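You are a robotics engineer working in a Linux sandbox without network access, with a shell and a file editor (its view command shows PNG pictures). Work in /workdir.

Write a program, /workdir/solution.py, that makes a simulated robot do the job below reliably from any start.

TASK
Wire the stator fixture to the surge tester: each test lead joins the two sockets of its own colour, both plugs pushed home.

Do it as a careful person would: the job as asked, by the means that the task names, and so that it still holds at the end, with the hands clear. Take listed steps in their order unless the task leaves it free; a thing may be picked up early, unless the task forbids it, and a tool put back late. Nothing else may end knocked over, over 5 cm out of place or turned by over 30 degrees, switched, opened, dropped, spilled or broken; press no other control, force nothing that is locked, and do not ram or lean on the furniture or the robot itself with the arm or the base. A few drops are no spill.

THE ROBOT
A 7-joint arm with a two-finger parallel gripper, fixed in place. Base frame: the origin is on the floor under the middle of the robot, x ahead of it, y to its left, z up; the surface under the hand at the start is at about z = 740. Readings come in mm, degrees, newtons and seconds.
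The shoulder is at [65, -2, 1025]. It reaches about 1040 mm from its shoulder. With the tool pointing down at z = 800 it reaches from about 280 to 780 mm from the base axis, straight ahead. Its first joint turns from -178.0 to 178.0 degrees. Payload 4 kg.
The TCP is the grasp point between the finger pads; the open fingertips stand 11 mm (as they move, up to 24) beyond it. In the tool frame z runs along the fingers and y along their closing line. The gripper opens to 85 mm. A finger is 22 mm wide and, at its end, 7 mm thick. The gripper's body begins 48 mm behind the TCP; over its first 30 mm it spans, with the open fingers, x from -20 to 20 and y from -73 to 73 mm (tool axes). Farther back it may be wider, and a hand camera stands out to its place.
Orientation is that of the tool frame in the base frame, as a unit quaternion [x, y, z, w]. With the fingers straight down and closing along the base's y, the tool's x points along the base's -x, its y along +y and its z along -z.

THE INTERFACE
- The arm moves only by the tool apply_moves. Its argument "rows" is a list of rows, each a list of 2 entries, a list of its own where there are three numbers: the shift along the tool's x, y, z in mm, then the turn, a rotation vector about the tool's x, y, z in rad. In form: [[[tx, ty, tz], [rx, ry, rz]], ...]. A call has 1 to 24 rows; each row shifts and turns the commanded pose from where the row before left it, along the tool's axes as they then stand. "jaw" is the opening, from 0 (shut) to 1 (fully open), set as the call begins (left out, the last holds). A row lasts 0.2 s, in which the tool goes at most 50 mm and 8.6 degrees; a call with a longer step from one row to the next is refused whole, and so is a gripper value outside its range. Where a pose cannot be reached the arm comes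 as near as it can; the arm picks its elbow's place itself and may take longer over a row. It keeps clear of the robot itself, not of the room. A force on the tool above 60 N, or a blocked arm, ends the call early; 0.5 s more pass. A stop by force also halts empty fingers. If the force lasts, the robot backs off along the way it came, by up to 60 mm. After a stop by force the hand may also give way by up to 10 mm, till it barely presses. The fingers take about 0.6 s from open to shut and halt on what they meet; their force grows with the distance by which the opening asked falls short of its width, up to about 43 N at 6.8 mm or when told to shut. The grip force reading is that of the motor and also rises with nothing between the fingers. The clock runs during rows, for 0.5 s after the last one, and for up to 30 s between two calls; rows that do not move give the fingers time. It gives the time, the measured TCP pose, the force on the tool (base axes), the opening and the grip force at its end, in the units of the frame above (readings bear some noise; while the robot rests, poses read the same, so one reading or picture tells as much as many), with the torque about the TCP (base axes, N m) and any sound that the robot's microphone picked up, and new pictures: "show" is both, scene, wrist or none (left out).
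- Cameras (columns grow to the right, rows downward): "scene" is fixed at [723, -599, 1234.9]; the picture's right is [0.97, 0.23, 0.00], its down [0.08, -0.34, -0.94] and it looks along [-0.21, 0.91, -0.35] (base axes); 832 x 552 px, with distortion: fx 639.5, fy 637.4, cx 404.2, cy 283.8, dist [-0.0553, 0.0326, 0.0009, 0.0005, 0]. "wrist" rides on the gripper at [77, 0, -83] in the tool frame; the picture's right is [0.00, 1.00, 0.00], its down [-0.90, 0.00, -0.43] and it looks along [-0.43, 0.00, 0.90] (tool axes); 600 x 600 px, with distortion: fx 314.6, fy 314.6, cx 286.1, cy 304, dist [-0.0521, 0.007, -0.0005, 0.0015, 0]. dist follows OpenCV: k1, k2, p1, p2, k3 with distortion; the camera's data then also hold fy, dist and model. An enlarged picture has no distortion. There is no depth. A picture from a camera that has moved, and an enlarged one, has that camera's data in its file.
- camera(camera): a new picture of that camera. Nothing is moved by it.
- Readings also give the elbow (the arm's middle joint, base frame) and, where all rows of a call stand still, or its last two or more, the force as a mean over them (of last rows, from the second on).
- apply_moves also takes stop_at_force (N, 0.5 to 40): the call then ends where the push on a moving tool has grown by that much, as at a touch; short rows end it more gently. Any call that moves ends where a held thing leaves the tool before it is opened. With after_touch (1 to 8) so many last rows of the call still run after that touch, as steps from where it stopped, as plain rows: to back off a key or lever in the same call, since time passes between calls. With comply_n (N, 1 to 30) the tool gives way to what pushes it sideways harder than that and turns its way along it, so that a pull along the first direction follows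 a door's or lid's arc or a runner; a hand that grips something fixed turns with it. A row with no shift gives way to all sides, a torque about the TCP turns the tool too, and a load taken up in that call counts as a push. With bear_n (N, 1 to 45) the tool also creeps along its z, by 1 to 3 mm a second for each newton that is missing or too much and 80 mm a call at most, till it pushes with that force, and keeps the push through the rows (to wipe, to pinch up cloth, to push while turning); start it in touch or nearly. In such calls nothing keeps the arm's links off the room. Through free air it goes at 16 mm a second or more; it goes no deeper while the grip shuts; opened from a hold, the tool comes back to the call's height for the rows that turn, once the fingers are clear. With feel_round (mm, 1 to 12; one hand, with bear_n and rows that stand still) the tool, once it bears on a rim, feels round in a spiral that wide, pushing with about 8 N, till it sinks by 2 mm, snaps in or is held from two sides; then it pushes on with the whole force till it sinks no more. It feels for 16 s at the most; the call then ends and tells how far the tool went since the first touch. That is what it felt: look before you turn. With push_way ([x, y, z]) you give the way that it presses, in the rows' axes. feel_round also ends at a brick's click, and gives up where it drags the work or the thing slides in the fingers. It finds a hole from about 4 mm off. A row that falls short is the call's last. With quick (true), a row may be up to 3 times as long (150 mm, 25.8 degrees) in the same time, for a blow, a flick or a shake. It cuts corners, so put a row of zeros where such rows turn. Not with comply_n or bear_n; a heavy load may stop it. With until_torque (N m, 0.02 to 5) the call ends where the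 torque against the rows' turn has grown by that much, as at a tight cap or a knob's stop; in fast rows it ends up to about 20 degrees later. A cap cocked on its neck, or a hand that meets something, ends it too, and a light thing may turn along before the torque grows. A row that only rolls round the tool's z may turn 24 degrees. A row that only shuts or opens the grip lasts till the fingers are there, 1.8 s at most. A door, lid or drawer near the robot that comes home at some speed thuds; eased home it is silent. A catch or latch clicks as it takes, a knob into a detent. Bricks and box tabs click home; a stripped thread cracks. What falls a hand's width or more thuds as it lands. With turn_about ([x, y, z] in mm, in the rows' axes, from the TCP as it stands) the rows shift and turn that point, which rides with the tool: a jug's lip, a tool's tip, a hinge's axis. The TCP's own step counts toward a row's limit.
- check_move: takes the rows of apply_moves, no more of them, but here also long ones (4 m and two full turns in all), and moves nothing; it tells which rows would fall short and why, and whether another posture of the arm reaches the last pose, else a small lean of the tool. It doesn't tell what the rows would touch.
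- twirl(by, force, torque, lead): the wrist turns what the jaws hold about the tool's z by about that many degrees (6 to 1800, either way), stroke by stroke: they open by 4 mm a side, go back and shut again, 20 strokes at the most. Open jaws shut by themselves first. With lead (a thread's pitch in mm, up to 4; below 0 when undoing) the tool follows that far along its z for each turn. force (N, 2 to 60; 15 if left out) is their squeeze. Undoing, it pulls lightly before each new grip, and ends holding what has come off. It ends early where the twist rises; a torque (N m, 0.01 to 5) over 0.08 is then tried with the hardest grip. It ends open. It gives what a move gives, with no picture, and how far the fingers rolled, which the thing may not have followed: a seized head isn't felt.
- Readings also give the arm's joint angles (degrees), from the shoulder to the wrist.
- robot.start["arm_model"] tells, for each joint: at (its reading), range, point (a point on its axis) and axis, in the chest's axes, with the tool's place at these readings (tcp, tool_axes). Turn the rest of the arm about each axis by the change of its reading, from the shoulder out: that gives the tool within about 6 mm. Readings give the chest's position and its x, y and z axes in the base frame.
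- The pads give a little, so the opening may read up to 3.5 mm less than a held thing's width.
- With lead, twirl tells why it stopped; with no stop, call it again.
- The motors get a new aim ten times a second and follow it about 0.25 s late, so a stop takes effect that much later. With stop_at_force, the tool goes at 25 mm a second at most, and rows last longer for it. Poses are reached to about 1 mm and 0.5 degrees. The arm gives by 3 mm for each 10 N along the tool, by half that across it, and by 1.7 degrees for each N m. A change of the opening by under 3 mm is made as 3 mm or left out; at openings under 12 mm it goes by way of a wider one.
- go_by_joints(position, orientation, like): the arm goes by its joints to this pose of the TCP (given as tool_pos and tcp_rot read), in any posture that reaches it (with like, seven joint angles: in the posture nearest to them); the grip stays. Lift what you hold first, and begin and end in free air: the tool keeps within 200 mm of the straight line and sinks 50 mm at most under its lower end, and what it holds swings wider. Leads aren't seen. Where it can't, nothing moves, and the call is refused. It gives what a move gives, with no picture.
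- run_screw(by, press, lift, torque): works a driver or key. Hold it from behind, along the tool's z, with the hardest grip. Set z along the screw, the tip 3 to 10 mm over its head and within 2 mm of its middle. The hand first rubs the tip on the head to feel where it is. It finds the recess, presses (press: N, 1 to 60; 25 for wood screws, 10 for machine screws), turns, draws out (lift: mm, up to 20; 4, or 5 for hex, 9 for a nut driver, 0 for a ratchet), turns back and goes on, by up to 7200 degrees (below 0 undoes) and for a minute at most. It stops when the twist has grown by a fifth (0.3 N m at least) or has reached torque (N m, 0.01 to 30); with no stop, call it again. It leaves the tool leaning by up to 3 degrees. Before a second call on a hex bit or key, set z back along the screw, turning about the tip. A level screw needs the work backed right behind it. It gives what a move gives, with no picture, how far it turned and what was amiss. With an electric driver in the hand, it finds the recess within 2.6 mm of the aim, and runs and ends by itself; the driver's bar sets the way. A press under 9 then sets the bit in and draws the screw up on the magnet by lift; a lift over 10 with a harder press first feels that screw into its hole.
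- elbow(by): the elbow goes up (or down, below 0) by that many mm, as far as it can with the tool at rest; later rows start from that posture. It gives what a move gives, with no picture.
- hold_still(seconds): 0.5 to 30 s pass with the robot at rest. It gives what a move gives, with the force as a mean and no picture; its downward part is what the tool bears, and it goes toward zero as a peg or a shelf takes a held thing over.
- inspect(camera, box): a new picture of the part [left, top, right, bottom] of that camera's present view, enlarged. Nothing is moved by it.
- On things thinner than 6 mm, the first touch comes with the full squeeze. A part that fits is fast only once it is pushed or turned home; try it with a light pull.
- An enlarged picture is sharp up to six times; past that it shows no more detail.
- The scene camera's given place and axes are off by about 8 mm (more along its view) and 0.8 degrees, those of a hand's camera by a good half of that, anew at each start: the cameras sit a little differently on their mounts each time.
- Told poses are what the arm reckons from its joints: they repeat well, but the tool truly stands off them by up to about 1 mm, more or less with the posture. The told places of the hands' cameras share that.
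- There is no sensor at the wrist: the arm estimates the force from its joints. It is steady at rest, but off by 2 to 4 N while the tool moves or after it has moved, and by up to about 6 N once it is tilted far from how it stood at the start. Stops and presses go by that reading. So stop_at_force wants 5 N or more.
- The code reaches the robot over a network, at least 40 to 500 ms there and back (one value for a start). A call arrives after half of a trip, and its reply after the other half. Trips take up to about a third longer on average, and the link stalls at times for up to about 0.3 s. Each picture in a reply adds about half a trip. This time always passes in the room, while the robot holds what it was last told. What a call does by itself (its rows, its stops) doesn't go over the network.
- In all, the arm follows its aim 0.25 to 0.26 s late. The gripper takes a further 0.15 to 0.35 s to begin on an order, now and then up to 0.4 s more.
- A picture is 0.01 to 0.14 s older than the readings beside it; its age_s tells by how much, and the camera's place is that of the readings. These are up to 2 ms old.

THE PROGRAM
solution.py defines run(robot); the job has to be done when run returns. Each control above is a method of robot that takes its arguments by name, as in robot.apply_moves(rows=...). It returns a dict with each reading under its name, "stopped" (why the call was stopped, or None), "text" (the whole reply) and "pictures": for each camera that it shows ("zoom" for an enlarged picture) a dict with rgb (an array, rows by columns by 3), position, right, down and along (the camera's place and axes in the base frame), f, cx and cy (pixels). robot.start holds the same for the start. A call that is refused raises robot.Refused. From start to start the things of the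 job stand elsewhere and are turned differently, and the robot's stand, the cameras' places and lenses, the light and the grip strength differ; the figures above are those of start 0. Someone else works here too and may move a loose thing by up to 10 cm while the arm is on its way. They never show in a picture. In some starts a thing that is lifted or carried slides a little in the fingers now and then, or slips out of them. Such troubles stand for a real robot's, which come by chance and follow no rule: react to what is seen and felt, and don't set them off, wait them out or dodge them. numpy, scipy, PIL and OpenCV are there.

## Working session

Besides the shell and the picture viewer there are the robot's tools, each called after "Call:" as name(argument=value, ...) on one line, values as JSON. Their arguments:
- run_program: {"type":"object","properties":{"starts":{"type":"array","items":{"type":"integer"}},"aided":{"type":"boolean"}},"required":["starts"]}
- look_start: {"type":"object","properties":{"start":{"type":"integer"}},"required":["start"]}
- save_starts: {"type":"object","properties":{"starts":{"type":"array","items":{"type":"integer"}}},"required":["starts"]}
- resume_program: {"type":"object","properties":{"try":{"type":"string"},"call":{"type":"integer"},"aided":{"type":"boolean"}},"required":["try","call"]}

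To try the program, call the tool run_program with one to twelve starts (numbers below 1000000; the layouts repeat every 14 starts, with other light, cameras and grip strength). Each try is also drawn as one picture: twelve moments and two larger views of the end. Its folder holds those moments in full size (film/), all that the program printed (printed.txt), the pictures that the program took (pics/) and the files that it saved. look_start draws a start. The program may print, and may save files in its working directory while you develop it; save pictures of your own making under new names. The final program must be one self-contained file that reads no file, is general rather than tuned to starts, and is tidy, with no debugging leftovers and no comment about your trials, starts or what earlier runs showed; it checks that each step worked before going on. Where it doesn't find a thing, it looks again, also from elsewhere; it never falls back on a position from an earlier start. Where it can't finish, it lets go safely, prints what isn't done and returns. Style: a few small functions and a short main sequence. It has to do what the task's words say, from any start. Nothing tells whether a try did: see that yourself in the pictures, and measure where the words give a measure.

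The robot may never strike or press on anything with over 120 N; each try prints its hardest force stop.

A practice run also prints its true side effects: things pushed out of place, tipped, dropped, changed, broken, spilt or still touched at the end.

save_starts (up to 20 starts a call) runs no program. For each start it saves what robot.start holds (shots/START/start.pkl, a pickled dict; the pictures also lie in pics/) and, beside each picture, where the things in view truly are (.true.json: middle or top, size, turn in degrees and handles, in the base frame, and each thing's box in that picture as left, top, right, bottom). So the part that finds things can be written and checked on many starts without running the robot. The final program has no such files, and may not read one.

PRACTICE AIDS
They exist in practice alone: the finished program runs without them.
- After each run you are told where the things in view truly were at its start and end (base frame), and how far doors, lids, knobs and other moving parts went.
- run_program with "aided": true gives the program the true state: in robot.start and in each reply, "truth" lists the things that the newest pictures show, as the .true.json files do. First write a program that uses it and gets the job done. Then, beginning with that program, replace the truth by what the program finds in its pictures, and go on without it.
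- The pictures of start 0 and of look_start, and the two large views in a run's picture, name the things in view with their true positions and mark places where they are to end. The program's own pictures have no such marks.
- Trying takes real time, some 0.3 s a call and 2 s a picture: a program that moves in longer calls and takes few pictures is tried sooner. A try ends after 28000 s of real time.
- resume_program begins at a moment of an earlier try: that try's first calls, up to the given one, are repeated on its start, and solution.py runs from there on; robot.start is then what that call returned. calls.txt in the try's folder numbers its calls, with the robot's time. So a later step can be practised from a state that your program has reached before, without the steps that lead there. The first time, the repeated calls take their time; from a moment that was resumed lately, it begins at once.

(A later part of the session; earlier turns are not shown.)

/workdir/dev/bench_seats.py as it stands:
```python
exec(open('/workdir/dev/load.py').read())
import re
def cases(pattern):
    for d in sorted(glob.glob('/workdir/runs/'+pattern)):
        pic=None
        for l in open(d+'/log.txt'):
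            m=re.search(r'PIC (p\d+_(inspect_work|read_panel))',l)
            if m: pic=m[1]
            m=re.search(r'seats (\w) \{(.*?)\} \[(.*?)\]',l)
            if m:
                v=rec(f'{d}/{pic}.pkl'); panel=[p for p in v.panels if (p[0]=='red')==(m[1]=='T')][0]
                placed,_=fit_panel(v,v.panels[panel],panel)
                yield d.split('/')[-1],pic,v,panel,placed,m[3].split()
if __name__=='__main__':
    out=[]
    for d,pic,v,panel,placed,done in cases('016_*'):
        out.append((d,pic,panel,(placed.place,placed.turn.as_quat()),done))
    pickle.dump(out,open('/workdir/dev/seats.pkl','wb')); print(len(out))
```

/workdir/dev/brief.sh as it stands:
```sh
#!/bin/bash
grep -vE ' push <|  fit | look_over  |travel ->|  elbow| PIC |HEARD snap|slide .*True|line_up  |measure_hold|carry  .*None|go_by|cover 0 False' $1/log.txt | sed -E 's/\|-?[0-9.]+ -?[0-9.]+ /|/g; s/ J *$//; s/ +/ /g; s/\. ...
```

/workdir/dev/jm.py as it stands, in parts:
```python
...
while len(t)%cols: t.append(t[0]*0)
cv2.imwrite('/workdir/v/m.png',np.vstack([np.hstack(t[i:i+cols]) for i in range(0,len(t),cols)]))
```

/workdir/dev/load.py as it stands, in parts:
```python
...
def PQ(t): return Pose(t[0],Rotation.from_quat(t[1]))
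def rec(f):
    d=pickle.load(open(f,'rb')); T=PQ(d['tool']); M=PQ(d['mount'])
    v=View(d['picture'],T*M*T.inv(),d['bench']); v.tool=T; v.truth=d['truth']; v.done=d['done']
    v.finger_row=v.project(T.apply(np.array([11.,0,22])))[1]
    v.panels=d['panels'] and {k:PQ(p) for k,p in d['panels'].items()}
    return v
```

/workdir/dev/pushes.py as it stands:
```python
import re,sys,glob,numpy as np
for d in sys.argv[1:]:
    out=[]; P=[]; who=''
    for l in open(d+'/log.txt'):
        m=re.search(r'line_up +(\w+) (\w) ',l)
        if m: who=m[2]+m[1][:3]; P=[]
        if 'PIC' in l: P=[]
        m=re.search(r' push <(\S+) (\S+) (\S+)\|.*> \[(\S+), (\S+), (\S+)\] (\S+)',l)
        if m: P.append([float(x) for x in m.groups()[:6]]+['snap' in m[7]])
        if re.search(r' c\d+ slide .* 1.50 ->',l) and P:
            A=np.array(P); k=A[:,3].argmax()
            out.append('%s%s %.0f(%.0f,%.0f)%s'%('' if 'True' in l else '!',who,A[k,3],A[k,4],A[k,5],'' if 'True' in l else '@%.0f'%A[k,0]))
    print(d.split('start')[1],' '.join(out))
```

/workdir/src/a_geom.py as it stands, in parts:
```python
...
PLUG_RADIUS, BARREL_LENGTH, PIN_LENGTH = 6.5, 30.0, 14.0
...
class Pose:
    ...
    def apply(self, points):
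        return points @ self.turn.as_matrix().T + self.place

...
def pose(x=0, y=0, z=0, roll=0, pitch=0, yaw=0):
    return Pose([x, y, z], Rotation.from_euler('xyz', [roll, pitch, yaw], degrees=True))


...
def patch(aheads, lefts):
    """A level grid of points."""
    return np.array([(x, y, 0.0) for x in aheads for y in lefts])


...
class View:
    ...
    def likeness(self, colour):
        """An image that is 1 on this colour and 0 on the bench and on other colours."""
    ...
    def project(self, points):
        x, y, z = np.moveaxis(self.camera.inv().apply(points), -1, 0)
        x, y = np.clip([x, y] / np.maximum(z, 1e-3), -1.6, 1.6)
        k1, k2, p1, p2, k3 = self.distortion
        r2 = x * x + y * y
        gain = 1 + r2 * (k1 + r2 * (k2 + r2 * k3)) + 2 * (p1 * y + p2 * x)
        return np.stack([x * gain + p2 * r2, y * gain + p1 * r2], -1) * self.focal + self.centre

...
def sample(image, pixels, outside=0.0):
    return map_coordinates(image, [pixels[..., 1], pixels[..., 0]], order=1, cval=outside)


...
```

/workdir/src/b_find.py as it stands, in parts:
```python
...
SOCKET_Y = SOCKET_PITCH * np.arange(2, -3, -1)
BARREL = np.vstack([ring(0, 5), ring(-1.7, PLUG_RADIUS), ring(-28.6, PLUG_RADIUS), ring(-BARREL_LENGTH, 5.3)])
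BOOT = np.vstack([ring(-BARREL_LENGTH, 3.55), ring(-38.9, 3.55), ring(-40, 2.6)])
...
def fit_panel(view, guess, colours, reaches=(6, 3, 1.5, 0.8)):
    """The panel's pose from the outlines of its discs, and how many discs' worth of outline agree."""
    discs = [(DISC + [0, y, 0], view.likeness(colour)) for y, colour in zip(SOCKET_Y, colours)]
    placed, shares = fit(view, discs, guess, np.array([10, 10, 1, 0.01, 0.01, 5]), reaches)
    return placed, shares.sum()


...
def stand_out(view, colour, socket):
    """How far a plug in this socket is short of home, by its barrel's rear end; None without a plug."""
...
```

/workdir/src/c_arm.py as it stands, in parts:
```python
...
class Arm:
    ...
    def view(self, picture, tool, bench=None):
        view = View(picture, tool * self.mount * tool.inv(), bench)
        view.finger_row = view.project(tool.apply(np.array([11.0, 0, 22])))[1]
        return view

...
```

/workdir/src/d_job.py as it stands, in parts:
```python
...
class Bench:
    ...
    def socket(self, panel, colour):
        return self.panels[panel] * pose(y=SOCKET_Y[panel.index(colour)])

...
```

Call:
run_program(starts=[102,105,108,103,111,101,104,106,98,99,100,109])

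```text
start 102: the program ran to its end; ended at 602 s after 396 calls; force stops 0; side effects: none; picture: runs/022_start102/film.png
truly, at the start (base frame, mm): blue test lead middle [135.0, 632.0, 743.0]; blue test plug middle [241.0, 684.0, 746.0], turned -79.0 degrees; blue test plug middle [253.0, 625.0, 746.0], turned -79.0 degrees; green test lead middle [228.0, 335.0, 743.0]; green test plug middle [235.0, 454.0, 746.0], turned -18.0 degrees; green test plug middle [292.0, 435.0, 746.0], turned -18.0 degrees; red test lead middle [323.0, 277.0, 743.0]; red test plug middle [380.0, 379.0, 746.0], turned -43.0 degrees; red test plug middle [425.0, 338.0, 746.0], turned -43.0 degrees; black test lead middle [376.0, 207.0, 743.0]; black test plug middle [468.0, 282.0, 746.0], turned -67.0 degrees; black test plug middle [492.0, 227.0, 746.0], turned -67.0 degrees; yellow test lead middle [662.0, 54.0, 743.0]; yellow test plug middle [653.0, 172.0, 746.0], turned -11.0 degrees; yellow test plug middle [712.0, 161.0, 746.0], turned -11.0 degrees
truly, at the end (base frame, mm): blue test lead middle [368.0, 327.0, 776.0]; blue test plug middle [482.0, 354.0, 788.0], turned -47.0 degrees; blue test plug middle [390.0, 443.0, 788.0], turned -34.0 degrees; green test lead middle [438.0, 281.0, 773.0]; green test plug middle [557.0, 276.0, 788.0], turned -47.0 degrees; green test plug middle [450.0, 403.0, 788.0], turned -34.0 degrees; red test lead middle [362.0, 336.0, 771.0]; red test plug middle [330.0, 483.0, 788.0], turned -34.0 degrees; red test plug middle [507.0, 328.0, 788.0], turned -46.0 degrees; black test lead middle [436.0, 267.0, 765.0]; black test plug middle [420.0, 423.0, 788.0], turned -34.0 degrees; black test plug middle [582.0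, 250.0, 788.0], turned -47.0 degrees; yellow test lead middle [394.0, 306.0, 771.0]; yellow test plug middle [532.0, 302.0, 788.0], turned -46.0 degrees; yellow test plug middle [360.0, 463.0, 788.0], turned -33.0 degrees; surge tester middle [429.0, 502.0, 815.0], turned -34.0 degrees
END done 10 sim 601.1 real 1359

start 105: the program ran to its end; ended at 587 s after 443 calls; force stops 0; side effects: none; picture: runs/022_start105/film.png
truly, at the start (base frame, mm): blue test lead middle [286.0, 517.0, 743.0]; blue test plug middle [329.0, 627.0, 746.0], turned -36.0 degrees; blue test plug middle [377.0, 592.0, 746.0], turned -36.0 degrees; green test lead middle [282.0, 386.0, 743.0]; green test plug middle [339.0, 490.0, 746.0], turned -44.0 degrees; green test plug middle [383.0, 448.0, 746.0], turned -44.0 degrees; red test lead middle [422.0, 218.0, 743.0]; red test plug middle [470.0, 325.0, 746.0], turned -39.0 degrees; red test plug middle [517.0, 288.0, 746.0], turned -39.0 degrees; black test lead middle [521.0, 41.0, 743.0]; black test plug middle [595.0, 133.0, 746.0], turned -53.0 degrees; black test plug middle [631.0, 85.0, 746.0], turned -53.0 degrees; yellow test lead middle [646.0, -12.0, 743.0]; yellow test plug middle [730.0, 71.0, 746.0], turned -60.0 degrees; yellow test plug middle [760.0, 19.0, 746.0], turned -60.0 degrees
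truly, at the end (base frame, mm): blue test lead middle [503.0, 272.0, 775.0]; blue test plug middle [630.0, 267.0, 788.0], turned -54.0 degrees; blue test plug middle [515.0, 397.0, 788.0], turned -44.0 degrees; green test lead middle [565.0, 210.0, 773.0]; green test plug middle [695.0, 180.0, 788.0], turned -54.0 degrees; green test plug middle [567.0, 346.0, 788.0], turned -44.0 degrees; red test lead middle [497.0, 289.0, 764.0]; red test plug middle [464.0, 447.0, 788.0], turned -44.0 degrees; red test plug middle [652.0, 238.0, 788.0], turned -54.0 degrees; black test lead middle [565.0, 208.0, 765.0]; black test plug middle [541.0, 372.0, 788.0], turned -44.0 degrees; black test plug middle [716.0, 151.0, 788.0], turned -54.0 degrees; yellow test lead middle [525.0, 265.0, 776.0]; yellow test plug middle [674.0, 209.0, 788.0], turned -54.0 degrees; yellow test plug middle [490.0, 422.0, 788.0], turned -44.0 degrees; stator fixture middle [772.0, 280.0, 781.0], turned -54.0 degrees
Trying again: the arm was held up.
Trying again: the arm was held up.
END done 10 sim 586.2 real 1227

start 108: the program ran to its end; ended at 888 s after 556 calls; force stops 0; side effects: none; picture: runs/022_start108/film.png
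truly, at the start (base frame, mm): blue test lead middle [141.0, 578.0, 743.0]; blue test plug middle [195.0, 683.0, 746.0], turned -42.0 degrees; blue test plug middle [240.0, 642.0, 746.0], turned -42.0 degrees; green test lead middle [192.0, 410.0, 743.0]; green test plug middle [236.0, 520.0, 746.0], turned -37.0 degrees; green test plug middle [284.0, 484.0, 746.0], turned -37.0 degrees; red test lead middle [310.0, 304.0, 743.0]; red test plug middle [321.0, 421.0, 746.0], turned -20.0 degrees; red test plug middle [378.0, 401.0, 746.0], turned -20.0 degrees; black test lead middle [383.0, 151.0, 743.0]; black test plug middle [485.0, 212.0, 746.0], turned -74.0 degrees; black test plug middle [501.0, 154.0, 746.0], turned -74.0 degrees; yellow test lead middle [483.0, 87.0, 743.0]; yellow test plug middle [578.0, 158.0, 746.0], turned -68.0 degrees; yellow test plug middle [600.0, 103.0, 746.0], turned -68.0 degrees
truly, at the end (base frame, mm): blue test lead middle [368.0, 345.0, 784.0]; blue test plug middle [496.0, 359.0, 788.0], turned -52.0 degrees; blue test plug middle [374.0, 468.0, 788.0], turned -44.0 degrees; green test lead middle [443.0, 289.0, 777.0]; green test plug middle [425.0, 417.0, 788.0], turned -44.0 degrees; green test plug middle [562.0, 273.0, 788.0], turned 128.0 degrees; red test lead middle [358.0, 365.0, 766.0]; red test plug middle [323.0, 518.0, 788.0], turned -44.0 degrees; red test plug middle [518.0, 330.0, 788.0], turned -53.0 degrees; black test lead middle [435.0, 294.0, 770.0]; black test plug middle [584.0, 245.0, 788.0], turned -53.0 degrees; black test plug middle [400.0, 442.0, 788.0], turned -44.0 degrees; yellow test lead middle [388.0, 344.0, 786.0]; yellow test plug middle [540.0, 302.0, 788.0], turned -52.0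 degrees; yellow test plug middle [348.0, 493.0, 788.0], turned -44.0 degrees; surge tester middle [424.0, 519.0, 815.0], turned -44.0 degrees
Trying again: the plug does not lie as it was seen.
Trying again: the plug does not lie as it was seen.
END done 10 sim 886.4 real 1816

start 103: the program ran to its end; ended at 682 s after 455 calls; force stops 0; side effects: none; picture: runs/022_start103/film.png
truly, at the start (base frame, mm): blue test lead middle [405.0, 59.0, 743.0]; blue test plug middle [485.0, 147.0, 746.0], turned -57.0 degrees; blue test plug middle [517.0, 96.0, 746.0], turned -57.0 degrees; green test lead middle [342.0, -92.0, 743.0]; green test plug middle [435.0, -19.0, 746.0], turned -66.0 degrees; green test plug middle [459.0, -74.0, 746.0], turned -66.0 degrees; red test lead middle [328.0, -187.0, 743.0]; red test plug middle [430.0, -127.0, 746.0], turned -74.0 degrees; red test plug middle [446.0, -185.0, 746.0], turned -74.0 degrees; black test lead middle [253.0, -285.0, 742.0]; black test plug middle [370.0, -270.0, 746.0], turned -97.0 degrees; black test plug middle [363.0, -329.0, 746.0], turned -97.0 degrees; yellow test lead middle [422.0, -563.0, 743.0]; yellow test plug middle [540.0, -567.0, 746.0], turned -107.0 degrees; yellow test plug middle [523.0, -624.0, 746.0], turned -107.0 degrees
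truly, at the end (base frame, mm): blue test lead middle [438.0, -210.0, 772.0]; blue test plug middle [509.0, -303.0, 788.0], turned -88.0 degrees; blue test plug middle [544.0, -133.0, 788.0], turned -90.0 degrees; green test lead middle [443.0, -302.0, 776.0]; green test plug middle [515.0, -411.0, 788.0], turned -88.0 degrees; green test plug middle [544.0, -205.0, 788.0], turned -89.0 degrees; red test lead middle [470.0, -198.0, 774.0]; red test plug middle [512.0, -339.0, 788.0], turned -88.0 degrees; red test plug middle [543.0, -62.0, 788.0], turned -89.0 degrees; black test lead middle [450.0, -306.0, 765.0]; black test plug middle [544.0, -169.0, 788.0], turned -90.0 degrees; black test plug middle [517.0, -447.0, 788.0], turned -88.0 degrees; yellow test lead middle [455.0, -235.0, 776.0]; yellow test plug middle [514.0, -375.0, 788.0], turned -88.0 degrees; yellow test plug middle [544.0, -97.0, 788.0], turned -90.0 degrees; surge tester middle [615.0, -133.0, 815.0], turned -90.0 degrees
Trying again: the plug did not snap home.
END done 10 sim 680.7 real 1426

start 111: the program ran to its end; ended at 645 s after 474 calls; force stops 0; side effects: none; picture: runs/022_start111/film.png
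truly, at the start (base frame, mm): blue test lead middle [122.0, 511.0, 743.0]; blue test plug middle [193.0, 606.0, 746.0], turned -52.0 degrees; blue test plug middle [230.0, 558.0, 746.0], turned -52.0 degrees; green test lead middle [176.0, 385.0, 743.0]; green test plug middle [239.0, 485.0, 746.0], turned -47.0 degrees; green test plug middle [280.0, 441.0, 746.0], turned -47.0 degrees; red test lead middle [235.0, 251.0, 743.0]; red test plug middle [304.0, 352.0, 746.0], turned -48.0 degrees; red test plug middle [340.0, 298.0, 746.0], turned -49.0 degrees; black test lead middle [367.0, 223.0, 743.0]; black test plug middle [428.0, 326.0, 746.0], turned -40.0 degrees; black test plug middle [467.0, 284.0, 746.0], turned -46.0 degrees; yellow test lead middle [624.0, 172.0, 743.0]; yellow test plug middle [730.0, 224.0, 746.0], turned -78.0 degrees; yellow test plug middle [742.0, 165.0, 746.0], turned -78.0 degrees
truly, at the end (base frame, mm): blue test lead middle [401.0, 359.0, 778.0]; blue test plug middle [532.0, 393.0, 788.0], turned -48.0 degrees; blue test plug middle [375.0, 467.0, 788.0], turned -44.0 degrees; green test lead middle [471.0, 310.0, 772.0]; green test plug middle [425.0, 416.0, 788.0], turned -44.0 degrees; green test plug middle [605.0, 313.0, 788.0], turned 131.0 degrees; red test lead middle [386.0, 377.0, 772.0]; red test plug middle [323.0, 517.0, 788.0], turned -44.0 degrees; red test plug middle [557.0, 367.0, 788.0], turned -48.0 degrees; black test lead middle [461.0, 302.0, 764.0]; black test plug middle [400.0, 442.0, 788.0], turned -44.0 degrees; black test plug middle [630.0, 287.0, 788.0], turned -48.0 degrees; yellow test lead middle [414.0, 357.0, 779.0]; yellow test plug middle [581.0, 340.0, 788.0], turned -48.0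 degrees; yellow test plug middle [349.0, 492.0, 788.0], turned -44.0 degrees; surge tester middle [424.0, 518.0, 815.0], turned -44.0 degrees
Trying again: the plug did not snap home.
END done 10 sim 644.2 real 1363

start 101: the program ran to its end; ended at 605 s after 414 calls; force stops 0; side effects: none; picture: runs/022_start101/film.png
truly, at the start (base frame, mm): blue test lead middle [256.0, 378.0, 743.0]; blue test plug middle [310.0, 483.0, 746.0], turned -42.0 degrees; blue test plug middle [355.0, 442.0, 746.0], turned -42.0 degrees; green test lead middle [302.0, 260.0, 743.0]; green test plug middle [362.0, 362.0, 746.0], turned -45.0 degrees; green test plug middle [404.0, 319.0, 746.0], turned -45.0 degrees; red test lead middle [364.0, 190.0, 743.0]; red test plug middle [438.0, 282.0, 746.0], turned -53.0 degrees; red test plug middle [474.0, 234.0, 746.0], turned -53.0 degrees; black test lead middle [459.0, -22.0, 742.0]; black test plug middle [482.0, 94.0, 746.0], turned -26.0 degrees; black test plug middle [536.0, 68.0, 746.0], turned -26.0 degrees; yellow test lead middle [575.0, -80.0, 743.0]; yellow test plug middle [667.0, -5.0, 746.0], turned -65.0 degrees; yellow test plug middle [692.0, -59.0, 746.0], turned -65.0 degrees; surge tester middle [529.0, 412.0, 815.0], turned -45.0 degrees
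truly, at the end (base frame, mm): blue test lead middle [494.0, 250.0, 773.0]; blue test plug middle [625.0, 274.0, 788.0], turned -53.0 degrees; blue test plug middle [479.0, 361.0, 788.0], turned -45.0 degrees; green test lead middle [565.0, 209.0, 772.0]; green test plug middle [530.0, 310.0, 788.0], turned -44.0 degrees; green test plug middle [691.0, 189.0, 788.0], turned -53.0 degrees; red test lead middle [483.0, 266.0, 764.0]; red test plug middle [428.0, 412.0, 788.0], turned -44.0 degrees; red test plug middle [647.0, 246.0, 788.0], turned -53.0 degrees; black test lead middle [549.0, 188.0, 765.0]; black test plug middle [504.0, 336.0, 788.0], turned -45.0 degrees; black test plug middle [713.0, 160.0, 788.0], turned -53.0 degrees; yellow test lead middle [506.0, 244.0, 777.0]; yellow test plug middle [669.0, 217.0, 788.0], turned -53.0 degrees; yellow test plug middle [453.0, 387.0, 788.0], turned -45.0 degrees; stator fixture middle [766.0, 290.0, 781.0], turned -53.0 degrees
END done 10 sim 604.7 real 1260

start 104: the program ran to its end; ended at 915 s after 562 calls; force stops 0; side effects: none; picture: runs/022_start104/film.png
truly, at the start (base frame, mm): blue test lead middle [161.0, 407.0, 741.0]; blue test plug middle [208.0, 514.0, 746.0], turned -39.0 degrees; blue test plug middle [256.0, 478.0, 747.0], turned -40.0 degrees; green test lead middle [244.0, 468.0, 751.0]; green test plug middle [316.0, 563.0, 746.0], turned -73.0 degrees; green test plug middle [334.0, 506.0, 746.0], turned -73.0 degrees; red test lead middle [325.0, 384.0, 743.0]; red test plug middle [388.0, 483.0, 746.0], turned -47.0 degrees; red test plug middle [429.0, 439.0, 746.0], turned -47.0 degrees; black test lead middle [416.0, 218.0, 743.0];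 black test plug middle [452.0, 331.0, 746.0], turned -32.0 degrees; black test plug middle [503.0, 299.0, 746.0], turned -32.0 degrees; yellow test lead middle [583.0, 19.0, 743.0]; yellow test plug middle [605.0, 136.0, 746.0], turned -25.0 degrees; yellow test plug middle [659.0, 110.0, 746.0], turned -25.0 degrees
truly, at the end (base frame, mm): blue test lead middle [442.0, 406.0, 767.0]; blue test plug middle [443.0, 538.0, 788.0], turned -45.0 degrees; blue test plug middle [541.0, 401.0, 788.0], turned -47.0 degrees; green test lead middle [503.0, 364.0, 772.0]; green test plug middle [494.0, 487.0, 788.0], turned -45.0 degrees; red test lead middle [419.0, 429.0, 763.0]; red test plug middle [392.0, 589.0, 788.0], turned -45.0 degrees; red test plug middle [565.0, 375.0, 788.0], turned -47.0 degrees; black test lead middle [494.0, 349.0, 765.0]; black test plug middle [469.0, 513.0, 788.0], turned -44.0 degrees; yellow test lead middle [448.0, 405.0, 776.0]; yellow test plug middle [590.0, 349.0, 788.0], turned -47.0 degrees; yellow test plug middle [418.0, 563.0, 788.0], turned -44.0 degrees; surge tester middle [493.0, 588.0, 815.0], turned -45.0 degrees; stator fixture middle [678.0, 432.0, 781.0], turned -47.0 degrees
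Trying again: the fingers do not hold the barrel.
END done 10 sim 913.9 real 1999

start 106: the program ran to its end; ended at 767 s after 538 calls; force stops 0; side effects: none; picture: runs/022_start106/film.png
truly, at the start (base frame, mm): blue test lead middle [212.0, 641.0, 743.0]; blue test plug middle [298.0, 722.0, 746.0], turned -62.0 degrees; blue test plug middle [327.0, 669.0, 746.0], turned -62.0 degrees; green test lead middle [269.0, 400.0, 743.0]; green test plug middle [339.0, 496.0, 746.0], turned -51.0 degrees; green test plug middle [377.0, 449.0, 746.0], turned -51.0 degrees; red test lead middle [360.0, 364.0, 743.0]; red test plug middle [448.0, 443.0, 746.0], turned -63.0 degrees; red test plug middle [475.0, 389.0, 746.0], turned -63.0 degrees; black test lead middle [524.0, 126.0, 743.0]; black test plug middle [528.0, 244.0, 746.0], turned -17.0 degrees; black test plug middle [586.0, 227.0, 746.0], turned -17.0 degrees; yellow test lead middle [685.0, 154.0, 743.0]; yellow test plug middle [793.0, 203.0, 746.0], turned -80.0 degrees; yellow test plug middle [803.0, 143.0, 746.0], turned -80.0 degrees
truly, at the end (base frame, mm): blue test lead middle [474.0, 394.0, 773.0]; blue test plug middle [599.0, 419.0, 788.0], turned -64.0 degrees; blue test plug middle [479.0, 503.0, 788.0], turned -45.0 degrees; green test lead middle [532.0, 351.0, 769.0]; green test plug middle [530.0, 452.0, 788.0], turned -45.0 degrees; green test plug middle [647.0, 322.0, 788.0], turned -64.0 degrees; red test lead middle [456.0, 407.0, 763.0]; red test plug middle [428.0, 553.0, 788.0], turned -44.0 degrees; red test plug middle [615.0, 387.0, 788.0], turned -64.0 degrees; black test lead middle [507.0, 328.0, 766.0]; black test plug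 middle [504.0, 477.0, 788.0], turned -45.0 degrees; black test plug middle [663.0, 290.0, 788.0], turned -64.0 degrees; yellow test lead middle [482.0, 390.0, 780.0]; yellow test plug middle [631.0, 355.0, 788.0], turned -64.0 degrees; yellow test plug middle [453.0, 528.0, 788.0], turned -45.0 degrees; stator fixture middle [740.0, 408.0, 781.0], turned -64.0 degrees
Trying again: the plug did not snap home.
END done 10 sim 765.9 real 1684

start 98: the program ran to its end; ended at 659 s after 465 calls; force stops 0; side effects: none; picture: runs/022_start98/film.png
truly, at the start (base frame, mm): blue test lead middle [242.0, 443.0, 744.0]; blue test plug middle [260.0, 560.0, 746.0], turned -23.0 degrees; blue test plug middle [315.0, 536.0, 746.0], turned -23.0 degrees; green test lead middle [259.0, 373.0, 744.0]; green test plug middle [354.0, 443.0, 747.0], turned -68.0 degrees; green test plug middle [376.0, 388.0, 746.0], turned -68.0 degrees; red test lead middle [381.0, 233.0, 743.0]; red test plug middle [421.0, 344.0, 746.0], turned -34.0 degrees; red test plug middle [470.0, 310.0, 746.0], turned -34.0 degrees; black test lead middle [530.0, 119.0, 743.0]; black test plug middle [598.0, 215.0, 746.0], turned -50.0 degrees; black test plug middle [637.0, 169.0, 746.0], turned -50.0 degrees; yellow test lead middle [736.0, 99.0, 743.0]; yellow test plug middle [845.0, 145.0, 746.0], turned -82.0 degrees; yellow test plug middle [853.0, 86.0, 746.0], turned -82.0 degrees
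truly, at the end (base frame, mm): blue test lead middle [496.0, 312.0, 772.0]; blue test plug middle [624.0, 331.0, 788.0], turned -42.0 degrees; blue test plug middle [483.0, 433.0, 788.0], turned -43.0 degrees; green test lead middle [564.0, 258.0, 775.0]; green test plug middle [705.0, 260.0, 788.0], turned -42.0 degrees; green test plug middle [535.0, 383.0, 788.0], turned -43.0 degrees; red test lead middle [489.0, 334.0, 765.0]; red test plug middle [430.0, 482.0, 788.0], turned -42.0 degrees; red test plug middle [651.0, 307.0, 788.0], turned -42.0 degrees; black test lead middle [569.0, 260.0, 765.0]; black test plug middle [509.0, 408.0, 788.0], turned -43.0 degrees; black test plug middle [732.0, 236.0, 788.0], turned -42.0 degrees; yellow test lead middle [519.0, 313.0, 777.0]; yellow test plug middle [678.0, 283.0, 788.0], turned -42.0 degrees; yellow test plug middle [456.0, 457.0, 788.0], turned -43.0 degrees; stator fixture middle [758.0, 374.0, 781.0], turned -41.0 degrees
END done 10 sim 659.0 real 1521

start 99: the program ran to its end; ended at 593 s after 425 calls; force stops 0; side effects: none; picture: runs/022_start99/film.png
truly, at the start (base frame, mm): blue test lead middle [86.0, 441.0, 744.0]; blue test plug middle [125.0, 557.0, 746.0], turned -30.0 degrees; blue test plug middle [174.0, 513.0, 746.0], turned -36.0 degrees; green test lead middle [149.0, 446.0, 743.0]; green test plug middle [254.0, 498.0, 746.0], turned -80.0 degrees; green test plug middle [269.0, 440.0, 746.0], turned -75.0 degrees; red test lead middle [279.0, 286.0, 743.0]; red test plug middle [348.0, 381.0, 746.0], turned -51.0 degrees; red test plug middle [386.0, 335.0, 746.0], turned -51.0 degrees; black test lead middle [422.0, 103.0, 744.0]; black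 test plug middle [481.0, 212.0, 746.0], turned -41.0 degrees; black test plug middle [517.0, 163.0, 746.0], turned -37.0 degrees; yellow test lead middle [420.0, 37.0, 743.0]; yellow test plug middle [527.0, 89.0, 747.0], turned -78.0 degrees; yellow test plug middle [531.0, 47.0, 746.0], turned -68.0 degrees; surge tester middle [423.0, 518.0, 815.0], turned -45.0 degrees
truly, at the end (base frame, mm): blue test lead middle [384.0, 355.0, 775.0]; blue test plug middle [515.0, 377.0, 788.0], turned -58.0 degrees; blue test plug middle [372.0, 467.0, 788.0], turned -45.0 degrees; green test lead middle [445.0, 313.0, 774.0]; green test plug middle [424.0, 416.0, 788.0], turned -45.0 degrees; green test plug middle [573.0, 287.0, 788.0], turned -58.0 degrees; red test lead middle [369.0, 371.0, 765.0]; red test plug middle [322.0, 518.0, 788.0], turned -44.0 degrees; red test plug middle [535.0, 347.0, 788.0], turned -58.0 degrees; black test lead middle [449.0, 312.0, 771.0]; black test plug middle [592.0, 256.0, 788.0], turned -58.0 degrees; black test plug middle [398.0, 441.0, 788.0], turned -44.0 degrees; yellow test lead middle [395.0, 345.0, 769.0]; yellow test plug middle [554.0, 316.0, 788.0], turned -58.0 degrees; yellow test plug middle [347.0, 493.0, 788.0], turned -44.0 degrees; stator fixture middle [656.0, 381.0, 781.0], turned -58.0 degrees
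Trying again: the plug did not snap home.
END done 10 sim 592.1 real 1294

start 100: the program ran to its end; ended at 558 s after 407 calls; force stops 0; side effects: none; picture: runs/022_start100/film.png
truly, at the start (base frame, mm): blue test lead middle [175.0, 506.0, 743.0]; blue test plug middle [238.0, 605.0, 746.0], turned -47.0 degrees; blue test plug middle [279.0, 561.0, 746.0], turned -47.0 degrees; green test lead middle [251.0, 372.0, 743.0]; green test plug middle [273.0, 488.0, 746.0], turned -26.0 degrees; green test plug middle [327.0, 462.0, 746.0], turned -26.0 degrees; red test lead middle [276.0, 268.0, 743.0]; red test plug middle [357.0, 354.0, 746.0], turned -58.0 degrees; red test plug middle [389.0, 303.0, 746.0], turned -58.0 degrees; black test lead middle [499.0, -20.0, 744.0]; black test plug middle [472.0, 95.0, 746.0], turned 2.0 degrees; black test plug middle [532.0, 93.0, 747.0], turned -9.0 degrees; yellow test lead middle [534.0, -18.0, 744.0]; yellow test plug middle [631.0, 50.0, 746.0], turned -69.0 degrees; yellow test plug middle [650.0, -6.0, 746.0], turned -67.0 degrees
truly, at the end (base frame, mm): blue test lead middle [441.0, 285.0, 773.0]; blue test plug middle [569.0, 305.0, 788.0], turned -57.0 degrees; blue test plug middle [443.0, 397.0, 788.0], turned -45.0 degrees; green test lead middle [488.0, 243.0, 772.0]; green test plug middle [628.0, 215.0, 788.0], turned -58.0 degrees; green test plug middle [494.0, 346.0, 788.0], turned -46.0 degrees; red test lead middle [426.0, 301.0, 764.0]; red test plug middle [392.0, 448.0, 788.0], turned -44.0 degrees; red test plug middle [589.0, 275.0, 788.0], turned -57.0 degrees; black test lead middle [491.0, 218.0, 765.0]; black test plug middle [469.0,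 371.0, 788.0], turned -45.0 degrees; black test plug middle [648.0, 184.0, 788.0], turned -57.0 degrees; yellow test lead middle [465.0, 284.0, 778.0]; yellow test plug middle [418.0, 422.0, 788.0], turned -44.0 degrees; yellow test plug middle [609.0, 245.0, 788.0], turned -57.0 degrees; surge tester middle [494.0, 447.0, 815.0], turned -45.0 degrees
Trying again: the plug did not snap home.
END done 10 sim 557.6 real 1258

start 109: the program ran to its end; ended at 582 s after 425 calls; force stops 0; side effects: none; picture: runs/022_start109/film.png
truly, at the start (base frame, mm): blue test lead middle [421.0, 35.0, 743.0]; blue test plug middle [532.0, 74.0, 746.0], turned -86.0 degrees; blue test plug middle [537.0, 14.0, 746.0], turned -86.0 degrees; green test lead middle [330.0, -27.0, 743.0]; green test plug middle [447.0, -40.0, 746.0], turned -111.0 degrees; green test plug middle [426.0, -96.0, 746.0], turned -111.0 degrees; red test lead middle [392.0, -249.0, 743.0]; red test plug middle [487.0, -180.0, 746.0], turned -69.0 degrees; red test plug middle [509.0, -236.0, 746.0], turned -69.0 degrees; black test lead middle [325.0, -342.0, 743.0]; black test plug middle [430.0, -287.0, 746.0], turned -77.0 degrees; black test plug middle [443.0, -345.0, 746.0], turned -77.0 degrees; yellow test lead middle [237.0, -501.0, 740.0]; yellow test plug middle [352.0, -477.0, 746.0], turned -93.0 degrees; yellow test plug middle [349.0, -537.0, 746.0], turned -93.0 degrees; surge tester middle [615.0, -133.0, 815.0], turned -90.0 degrees
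truly, at the end (base frame, mm): blue test lead middle [491.0, -223.0, 772.0]; blue test plug middle [609.0, -298.0, 788.0], turned -110.0 degrees; blue test plug middle [544.0, -133.0, 788.0], turned -90.0 degrees; green test lead middle [478.0, -301.0, 765.0]; green test plug middle [544.0, -205.0, 788.0], turned -89.0 degrees; red test lead middle [487.0, -196.0, 764.0]; red test plug middle [544.0, -61.0, 788.0], turned -90.0 degrees; red test plug middle [597.0, -331.0, 788.0], turned -110.0 degrees; black test lead middle [463.0, -296.0, 765.0]; black test plug middle [544.0, -169.0, 788.0], turned -90.0 degrees; yellow test lead middle [481.0, -229.0, 778.0]; yellow test plug middle [544.0, -97.0, 788.0], turned -90.0 degrees; surge tester middle [615.0, -133.0, 815.0], turned -90.0 degrees; stator fixture middle [700.0, -406.0, 781.0], turned -109.0 degrees
Trying again: the arm was held up.
END done 10 sim 581.5 real 1144
```

```bash
cd /workdir; ls runs/022_start102 | grep -v "^p[0-9]"; python dev/pushes.py runs/022_* | sed -E 's/\(-?[0-9]+,-?[0-9]+\)//g'; for s in 102 108; do echo == $s; dev/brief.sh runs/022_start$s 140 | grep -vE "^ ?[0-9.]+ c[0-9]+ (choose .*-> \[|pick [a-z]+ )" | head -24; done
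```

```text
calls.txt
film
film.png
log.txt
pics
printed.txt
solution.py
100 Tred 14 Fred 15 Fbla 13 Tbla 19 Tgre 14 Fgre 13 Fyel 13 Tyel 13 !Tblu 16@1 Fblu 13
101 Tred 18 Fred 12 Tgre 17 Fgre 12 Fbla 19 Tbla 11 Tblu 15 Fblu 13 Fyel 17 Tyel 12
102 Fred 13 Tred 13 Fbla 13 Tbla 13 Tgre 13 Fgre 13 Fyel 15 Tyel 13 Tblu 13 Fblu 14
103 Tred 14 !Fred 20@-2 Fred 14 Fbla 13 Tbla 15 Tgre 14 Fgre 13 Fyel 13 Tyel 15 Tblu 13 Fblu 12
104 Tred 15 Fred 15 Fbla 13 Tbla 11 Tgre 14 Fgre 13 Tgre 14 Tblu 14 Tblu 12 Fblu 16 Fyel 15 Tyel 13
105 Tred 12 Fred 16 Fbla 13 Tbla 12 Tgre 11 Fgre 11 Fyel 15 Tyel 15 Tblu 14 Fblu 10
106 Tred 14 Fred 12 Tgre 13 Fgre 13 Fbla 14 !Tbla 19@-4 !Tbla 19@-6 !Tbla 21@-5 Tblu 17 Fblu 12 Fyel 15 Tyel 15 !Tyel 20@-6 Tbla 15
108 Tred 15 Fred 13 Fbla 14 Fbla 17 Tbla 13 Tgre 14 Tgre 14 Fgre 11 Fyel 11 Tyel 13 Tblu 12 Fblu 16
109 Fred 12 Tred 15 Fbla 12 Tbla 14 Tgre 15 Fgre 13 Tblu 13 Fblu 13 Fyel 15 Tyel 12
111 Tbla 11 Fbla 15 Tred 15 Fred 14 Tgre 16 !Tgre 14@-0 Fgre 13 Tblu 14 Fblu 12 Fyel 13 Tyel 15
98 Tred 15 Fred 16 Fbla 15 Tbla 16 Tgre 13 Tgre 14 Fgre 14 Fyel 15 Tyel 12 Tblu 15 Fblu 15
99 !Tred 20@-4 Tred 13 Fred 13 Fbla 12 Tbla 10 Tgre 13 Fgre 15 Fyel 14 Tyel 16 Tblu 13 Fblu 14
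== 102
 15 c10 survey -> 
 15 c11 check row 1 (row 1: joint 1 at its end (1 is at the shoulder); short by 90 mm and 4 degrees; another posture of the arm reaches the 
 227 c161 travel SETBACK the arm was held up <274 412 970|-117> [12.70 64.50 -110.40 116.20 84.40 87.10 107.80] 17.70
 227 c161 look_over SETBACK the arm was held up <274 412 970|-117> [12.70 64.50 -110.40 116.20 84.40 87.10 107.80] 17.70
 534 c351 choose blue [] -> None
 597 c392 seats F {blue:-0.50 red:1.00 yellow:0.00 green:0.25 black:0.50} [black blue red green yellow]
 601 c396 seats T {red:1.00 yellow:0.00 blue:-0.50 black:-0.25 green:-0.25} [green yellow red black blue]
== 108
 12 c9 survey -> 
 188 c135 pick SETBACK the plug does not lie as it was seen <509 144 821|-171> [-16.20 44.60 -54.90 123.60 95.00 40.20 82.20] 18.20
 194 c142 seats F {blue:None red:0.25 yellow:None green:None black:0.75} [red black]
 198 c146 seats T {red:-0.25 yellow:None blue:None black:None green:None} [red]
 207 c153 pick SETBACK the plug does not lie as it was seen <509 145 822|-171> [-15.90 44.20 -54.40 123.40 94.40 39.50 82.30] 18.20
 213 c160 seats F {blue:None red:0.25 yellow:None green:None black:0.75} [red black]
 217 c164 seats T {red:0.00 yellow:None blue:None black:None green:None} [red]
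 222 c167 choose black [<534 148 746|8>(1.39, 0.85)] -> None
 230 c173 spot_beside black -> [<574 35 745|38> F [<625 76 1206|-141> <538 7 1008|-141>]]
 254 c185 HEARD pop
 261 c190 slide <594 253 787|38> <-14 0 30|-179> -3 -> [False -23.02 -0.13]
 261 c190 unplug black F <625 76 1206|-141> <538 7 1008|-141> <544 213 872|-141> -> <-14 0 30|-179>
 334 c221 lay_out_again black -> None
 455 c296 choose green [] -> None
 457 c299 choose green [<290 462 746|112>(1.3, 0.79)] -> None
 467 c305 spot_beside green -> [<169 486 744|45> T [<215 532 1205|-135> <137 454 1007|-135>]]
 484 c318 HEARD pop
 490 c323 slide <432 426 787|45> <-14 -0 29|-179> -3 -> [False -24.29 -0.91]
 490 c323 unplug green T <215 532 1205|-135> <137 454 1007|-135> <386 381 872|-135> -> <-14 -0 29|-179>
 566 c354 lay_out_again green -> None
 882 c552 seats F {blue:-0.75 red:0.25 yellow:-0.25 green:-0.50 black:0.75} [black yellow red green blue]
 886 c556 seats T {red:0.00 yellow:-0.50 blue:-1.00 black:0.50 green:0.50} [red green black yellow blue]
```

```bash
cd /workdir; for s in 106 111 100; do echo == $s; dev/brief.sh runs/022_start$s 130 | grep -vE "^ ?[0-9.]+ c[0-9]+ (choose .*-> \[|pick [a-z]+ )" | grep -E "seats|slide|pop|STOP|SETB"| head -20; done; grep -E "push <" runs/022_start106/log.txt | awk '{print $2,$4,$9,$10,$11,$12}' | tr -d '<[],' | awk '$2>-8 {printf "%s:%.0f,%.0f,%.0f%s ", $2,$3,$4,$5,($6=="None"?"":"*\n")}' | sed -n '6p;9p' | cut -c1-900; grep -E "carry" runs/022_start102/log.txt | grep -v PIC | wc -l;  grep -A1 "PIC.*carry" runs/022_start102/log.txt | grep fit | cut -c1-100
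```

```text
== 106
 372 c247 slide <512 485 788|44> <-21 -0 32|-179> 1.50 -> [False -4.42 19.37]
 379 c255 seats T {red:0.25 yellow:None blue:None black:7.00 green:0.00} [red green]
 398 c272 slide <512 485 787|45> <-14 -0 29|-179> 1.50 -> [False -5.82 19.02]
 403 c278 seats T {red:0.25 yellow:None blue:None black:6.00 green:-0.25} [black red green]
 424 c297 slide <512 484 787|44> <-13 0 29|-179> 1.50 -> [False -5.11 20.65]
 429 c303 seats T {red:0.25 yellow:None blue:None black:1.00 green:-0.25} [black red green]
 433 c307 seats F {blue:None red:0.25 yellow:None green:0.00 black:0.50} [green black red]
 685 c466 seats T {red:0.25 yellow:0.00 blue:-0.75 black:8.00 green:0.00} [blue yellow black red green]
 709 c486 slide <512 485 787|45> <-14 0 29|-180> 1.50 -> [False -6.35 20.01]
 715 c492 seats T {red:0.25 yellow:0.00 blue:-0.75 black:5.50 green:-0.25} [black blue red yellow green]
 732 c506 slide <512 484 787|44> <-14 -0 28|-179> -3 -> [False -22.55 -1.20]
 761 c534 seats T {red:0.00 yellow:0.00 blue:-0.50 black:0.00 green:0.00} [black blue red yellow green]
 765 c538 seats F {blue:-0.75 red:0.50 yellow:-0.50 green:0.00 black:0.25} [green red black yellow blue]
== 111
 282 c235 HEARD pop
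 286 c239 slide <430 426 788|45> <-14 -0 29|-179> -3 -> [False -23.59 0.43]
 349 c267 slide <431 426 788|45> <-16 1 30|-179> 1.50 -> [False 2.65 11.11]
 355 c271 lay_out_again SETBACK the plug did not snap home <399 392 956|-134> [5.50 40.90 -75.10 105.10 66.30 56.30 119.80] 17.70
 357 c275 seats F {blue:None red:0.50 yellow:None green:None black:0.50} [black red]
 360 c279 seats T {red:0.00 yellow:None blue:None black:0.50 green:1.00} [red black]
 641 c470 seats F {blue:0.25 red:0.50 yellow:-0.25 green:0.25 black:0.25} [yellow red blue black green]
 644 c474 seats T {red:0.00 yellow:0.00 blue:-0.75 black:0.50 green:1.25} [green blue black yellow red]
== 100
 488 c349 slide <450 404 788|45> <-16 0 31|-179> 1.50 -> [False 2.71 15.49]
 495 c357 seats F {blue:None red:-0.25 yellow:-0.50 green:-0.75 black:1.00} [red black yellow green]
 498 c361 seats T {red:-0.25 yellow:-0.50 blue:-1.25 black:0.75 green:-0.50} [green red black yellow]
 555 c403 seats F {blue:0.00 red:0.00 yellow:-0.50 green:-0.50 black:0.25} [red blue black yellow green]
 557 c407 seats T {red:-0.25 yellow:-0.75 blue:-1.25 black:0.75 green:-0.25} [green red blue black yellow]
 -6.4:8,0,-0 -6.6:10,-1,-1 -6.2:12,1,-0 -5.9:16,-0,-3 -5.8:15,-0,-1 -5.4:19,2,-1 -4.4:19,-0,-1 -6.9:0,0,-0 -6.9:3,1,-1 -7.0:6,1,-2 -7.0:10,1,-1 -6.7:10,-1,-0 -6.6:12,1,-3 -6.5:14,1,-2 -6.3:16,0,-3 -6.1:18,-2,-1 -5.8:19,-1,-2 -6.1:2,-1,-0 -6.1:5,-1,0 -6.4:7,-0,-2 -5.9:10,-0,-2 -5.8:12,-2,-1 -5.8:13,-0,-2 -5.6:18,-1,-2 -5.4:18,-2,-2 -5.1:21,-1,-2 -7.4:7,1,-1 -4.2:2,-0,1 -3.5:5,1,-0 -3.0:8,-0,-1 -2.6:8,2,0 -2.1:9,-1,0 -1.6:12,1,-0 -1.4:13,-0,-1 -0.7:13,-0,-0 -0.4:17,0,-2 3.8:11,-0,1*
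 -7.1:5,-1,1 -5.0:4,-1,0 -3.1:5,-0,2 -2.5:6,1,1 -2.0:10,1,1 -1.2:12,1,-0 -1.0:12,1,1 -0.3:15,1,-2 3.6:9,-0,2*
10
  57.1 c33   fit <-0.6 0.5 1.3|-0.0 -0.0 -0.1> [1.0, 0.71, 1.0, 1.0, 1.0]
 101.7 c65   fit <-0.6 -0.4 0.1|0.0 -0.0 -0.1> [0.73, 1.0, 1.0, 1.0, 1.0]
 144.6 c98   fit <0.3 1.1 1.0|-0.0 -0.0 -0.2> [1.0, 0.83, 1.0, 1.0, 0.69]
 194.3 c135   fit <-0.7 -0.6 0.1|0.0 -0.0 -0.0> [0.81, 0.79, 1.0, 0.65, 1.0]
 249.6 c174   fit <-0.4 0.4 1.2|-0.0 -0.0 0.2> [0.79, 1.0, 1.0, 0.81, 0.71]
 323.4 c211   fit <-0.4 1.4 1.2|-0.0 -0.0 -0.1> [1.0, 0.81, 1.0, 0.73, 0.81]
 376.5 c245   fit <-0.8 -1.2 0.2|-0.0 -0.0 -0.1> [1.0, 0.81, 0.71, 0.81, 0.79]
 440.8 c285   fit <-0.5 0.5 0.6|0.0 -0.0 -0.0> [0.81, 0.69, 1.0, 0.79, 0.81]
 499.6 c321   fit <-0.2 0.0 0.3|0.0 -0.0 0.1> [0.81, 0.81, 0.71, 0.81, 0.81]
 568.9 c365   fit <0.2 -0.1 -0.2|-0.0 -0.0 -0.2> [0.73, 0.81, 0.83, 0.81, 0.81]
```

```bash
cd /workdir; grep -E " c26[6-8] " runs/022_start111/log.txt | cut -c1-120; grep -E "PIC.*(read_panel|line_up)" runs/022_start106/log.txt | awk '{print $2,$4}' | sed -n '6,16p' | tr '\n' ' '; python - <<'EOF'
import re,pickle,cv2,numpy as np
exec(open('/workdir/dev/load.py').read())
d='/workdir/runs/022_start106/'; t=[]
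L=open(d+'log.txt').read()
for c in (255,278,303,466,492,534):
    n=re.search(r' c%d PIC (p\d+_read_panel)'%c,L)[1]; v=rec(d+n+'.pkl'); panel=[p for p in v.panels if p[0]=='red'][0]
    P,_=fit_panel(v,v.panels[panel],panel); s=P*pose(y=SOCKET_Y[panel.index('black')])
    u=v.project(s.apply(np.array([-25.,0,0]))); im=cv2.getRectSubPix(np.ascontiguousarray(v.picture['rgb'][...,::-1]),(150,220),(float(u[0]),float(u[1])))
    im=cv2.resize(np.clip(im*1.6,0,255).astype(np.uint8)[::-1,::-1],None,fx=1.5,fy=1.5,interpolation=cv2.INTER_CUBIC); cv2.putText(im,n[:4],(3,14),0,.5,(0,255,255),1); t.append(im)
cv2.imwrite('/workdir/v/m.png',np.hstack(t))
EOF
```

```text
 349.1 c266 push <2.7 -1.3 -0.3|-2.2 -0.1 0.1> [11.11, 1.44, 1.4] None 12.70
 349.1 c267   HEARD snap
 349.9 c267 slide  <431.1 426.3 788.3|-0.0 -0.0 45.2> <-16.8 1.4 30.8|179.7 -23.5 -179.9> 1.50 -> [False 2.65 11.11] J 
c226 p033_line_up c255 p035_read_panel c278 p038_read_panel c303 p041_read_panel c307 p043_read_panel c324 p047_line_up c364 p051_line_up c402 p055_line_up c441 p059_line_up c466 p061_read_panel c492 p064_read_panel 
```

View /workdir/v/m.png

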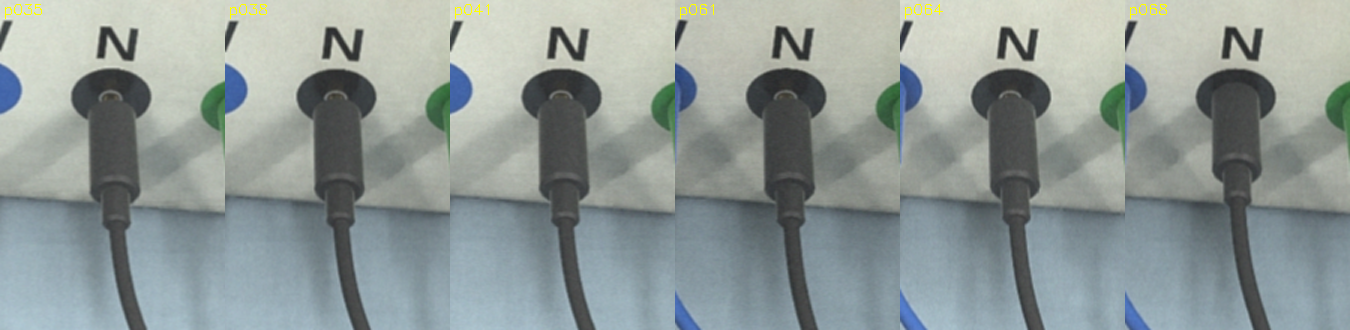

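```bash
cd /workdir; cat > /tmp/t.py <<'EOF'
exec(open('/workdir/dev/bench_seats.py').read().split("if __name__")[0])
out=pickle.load(open('/workdir/dev/seats.pkl','rb'))[:85]
for d,pic,v,panel,placed,done in cases('02[12]_*'):
    out.append((d,pic,panel,(placed.place,placed.turn.as_quat()),done))
pickle.dump(out,open('/workdir/dev/seats.pkl','wb')); print(len(out))
t=[]
for d,pic,panel,placed,done in out:
    if d=='022_start106' and panel[0]=='red':
        v=rec(f'/workdir/runs/{d}/{pic}.pkl'); s=PQ(placed)*pose(y=SOCKET_Y[panel.index('black')])
        u=v.project(s.apply(np.array([-25.,0,0]))); im=cv2.getRectSubPix((v.likeness('black')*255).astype(np.uint8),(110,200),(float(u[0]),float(u[1])))
        t.append(im[::-1,::-1])
cv2.imwrite('/workdir/v/m.png',cv2.resize(np.hstack(t),None,fx=1.5,fy=1.5))
EOF
python /tmp/t.py
```

```text
141
```

View /workdir/v/m.png

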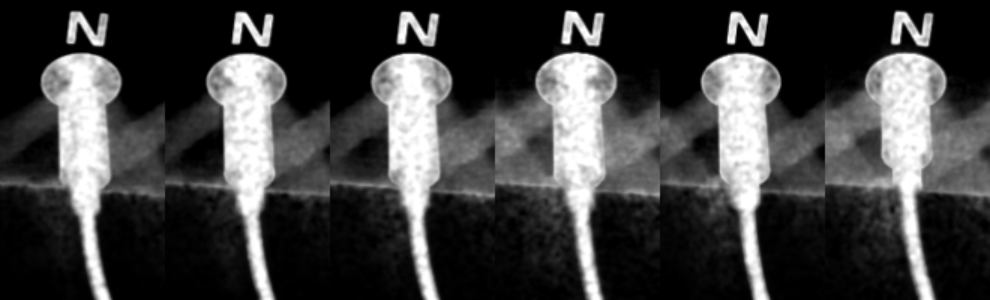

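```bash
cd /workdir; cat > /tmp/t.py <<'EOF'
exec(open('/workdir/dev/load.py').read())
def covers(view, placed, body, pixels):
    sides = ConvexHull(view.project(placed.apply(body))).equations
    return (pixels @ sides[:, :2].T + sides[:, 2] < 0).all(1)
def stand_out2(view, colour, socket, lo=2.5, hi=9):
    lefts = np.arange(lo, hi, 0.5)
    pixels = view.project(socket.apply(patch(np.arange(-60, -16, 0.5), np.r_[-lefts, lefts])))
    seen, outs = sample(view.likeness(colour), pixels), np.arange(-4, PIN_LENGTH, 0.5)
    shapes = [covers(view, socket * pose(x=-out), BARREL, pixels) | covers(view, socket * pose(x=-out), BOOT, pixels) for out in outs]
    agreement = np.corrcoef(seen + 1e-6*np.arange(len(seen))%1e-3, shapes)[0, 1:]
    return outs[agreement.argmax()], agreement.max()
R={}
for d,pic,panel,placed,done in pickle.load(open('/workdir/dev/seats.pkl','rb')):
    v=rec(f'/workdir/runs/{d}/{pic}.pkl'); placed=PQ(placed)
    for c,y in zip(panel,SOCKET_Y):
        s=placed*pose(y=y); o=stand_out(v,c,s)
        if o is not None: R.setdefault(c,[]).append((float(o),*map(float,stand_out2(v,c,s)),d[2:].replace('_start','/')+pic[:4]))
for c,r in R.items():
    home=[t for t in r if t[0]<2.4 and t[1]<2.4]; a=np.array([t[:3] for t in home])
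    print(c,len(home),'old',a[:,0].min(),a[:,0].max(),a[:,0].std().round(2),'new',a[:,1].min(),np.median(a[:,1]),a[:,1].max(),a[:,1].std().round(2),'corr',a[:,2].min().round(2))
    print('   ',[(t[0],t[1],round(t[2],2),t[3]) for t in r if t not in home])
EOF
python /tmp/t.py
```

```text
red 127 old -0.5 1.0 0.4 new -3.0 -1.5 -0.5 0.45 corr 0.72
    [(6.25, 4.0, 0.96, '1/19p042'), (5.25, 3.0, 0.92, '1/4p042'), (4.5, 3.0, 0.72, '2/103p021'), (4.75, 2.5, 0.92, '2/99p015')]
yellow 85 old -0.75 0.5 0.28 new -3.0 -2.0 -1.5 0.33 corr 0.66
    [(5.5, 4.0, 0.83, '6/18p049'), (6.5, 5.0, 0.79, '6/19p045')]
blue 52 old -1.25 1.0 0.47 new -4.0 -2.5 -1.5 0.59 corr 0.69
    [(7.25, 5.5, 0.73, '6/18p059'), (-2.0, 5.0, 0.53, '6/18p078'), (7.0, 7.5, 0.78, '6/18p092'), (7.0, 5.5, 0.85, '6/18p127'), (3.0, 1.0, 0.87, '6/18p136')]
black 111 old -1.5 1.25 0.56 new -3.5 -2.0 -0.5 0.5 corr 0.74
    [(3.25, 1.5, 0.9, '6/27p022'), (4.25, 3.0, 0.91, '1/27p033'), (6.5, 4.0, 0.89, '1/27p039'), (7.0, 5.0, 0.89, '2/106p035'), (6.0, 4.5, 0.9, '2/106p038'), (1.0, 5.0, 0.89, '2/106p041'), (8.0, 4.5, 0.85, '2/106p061'), (5.5, 3.5, 0.89, '2/106p064')]
green 109 old -0.75 1.25 0.32 new -3.0 -2.0 -1.0 0.31 corr 0.7
    [(5.75, 4.0, 0.89, '6/18p031')]
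```

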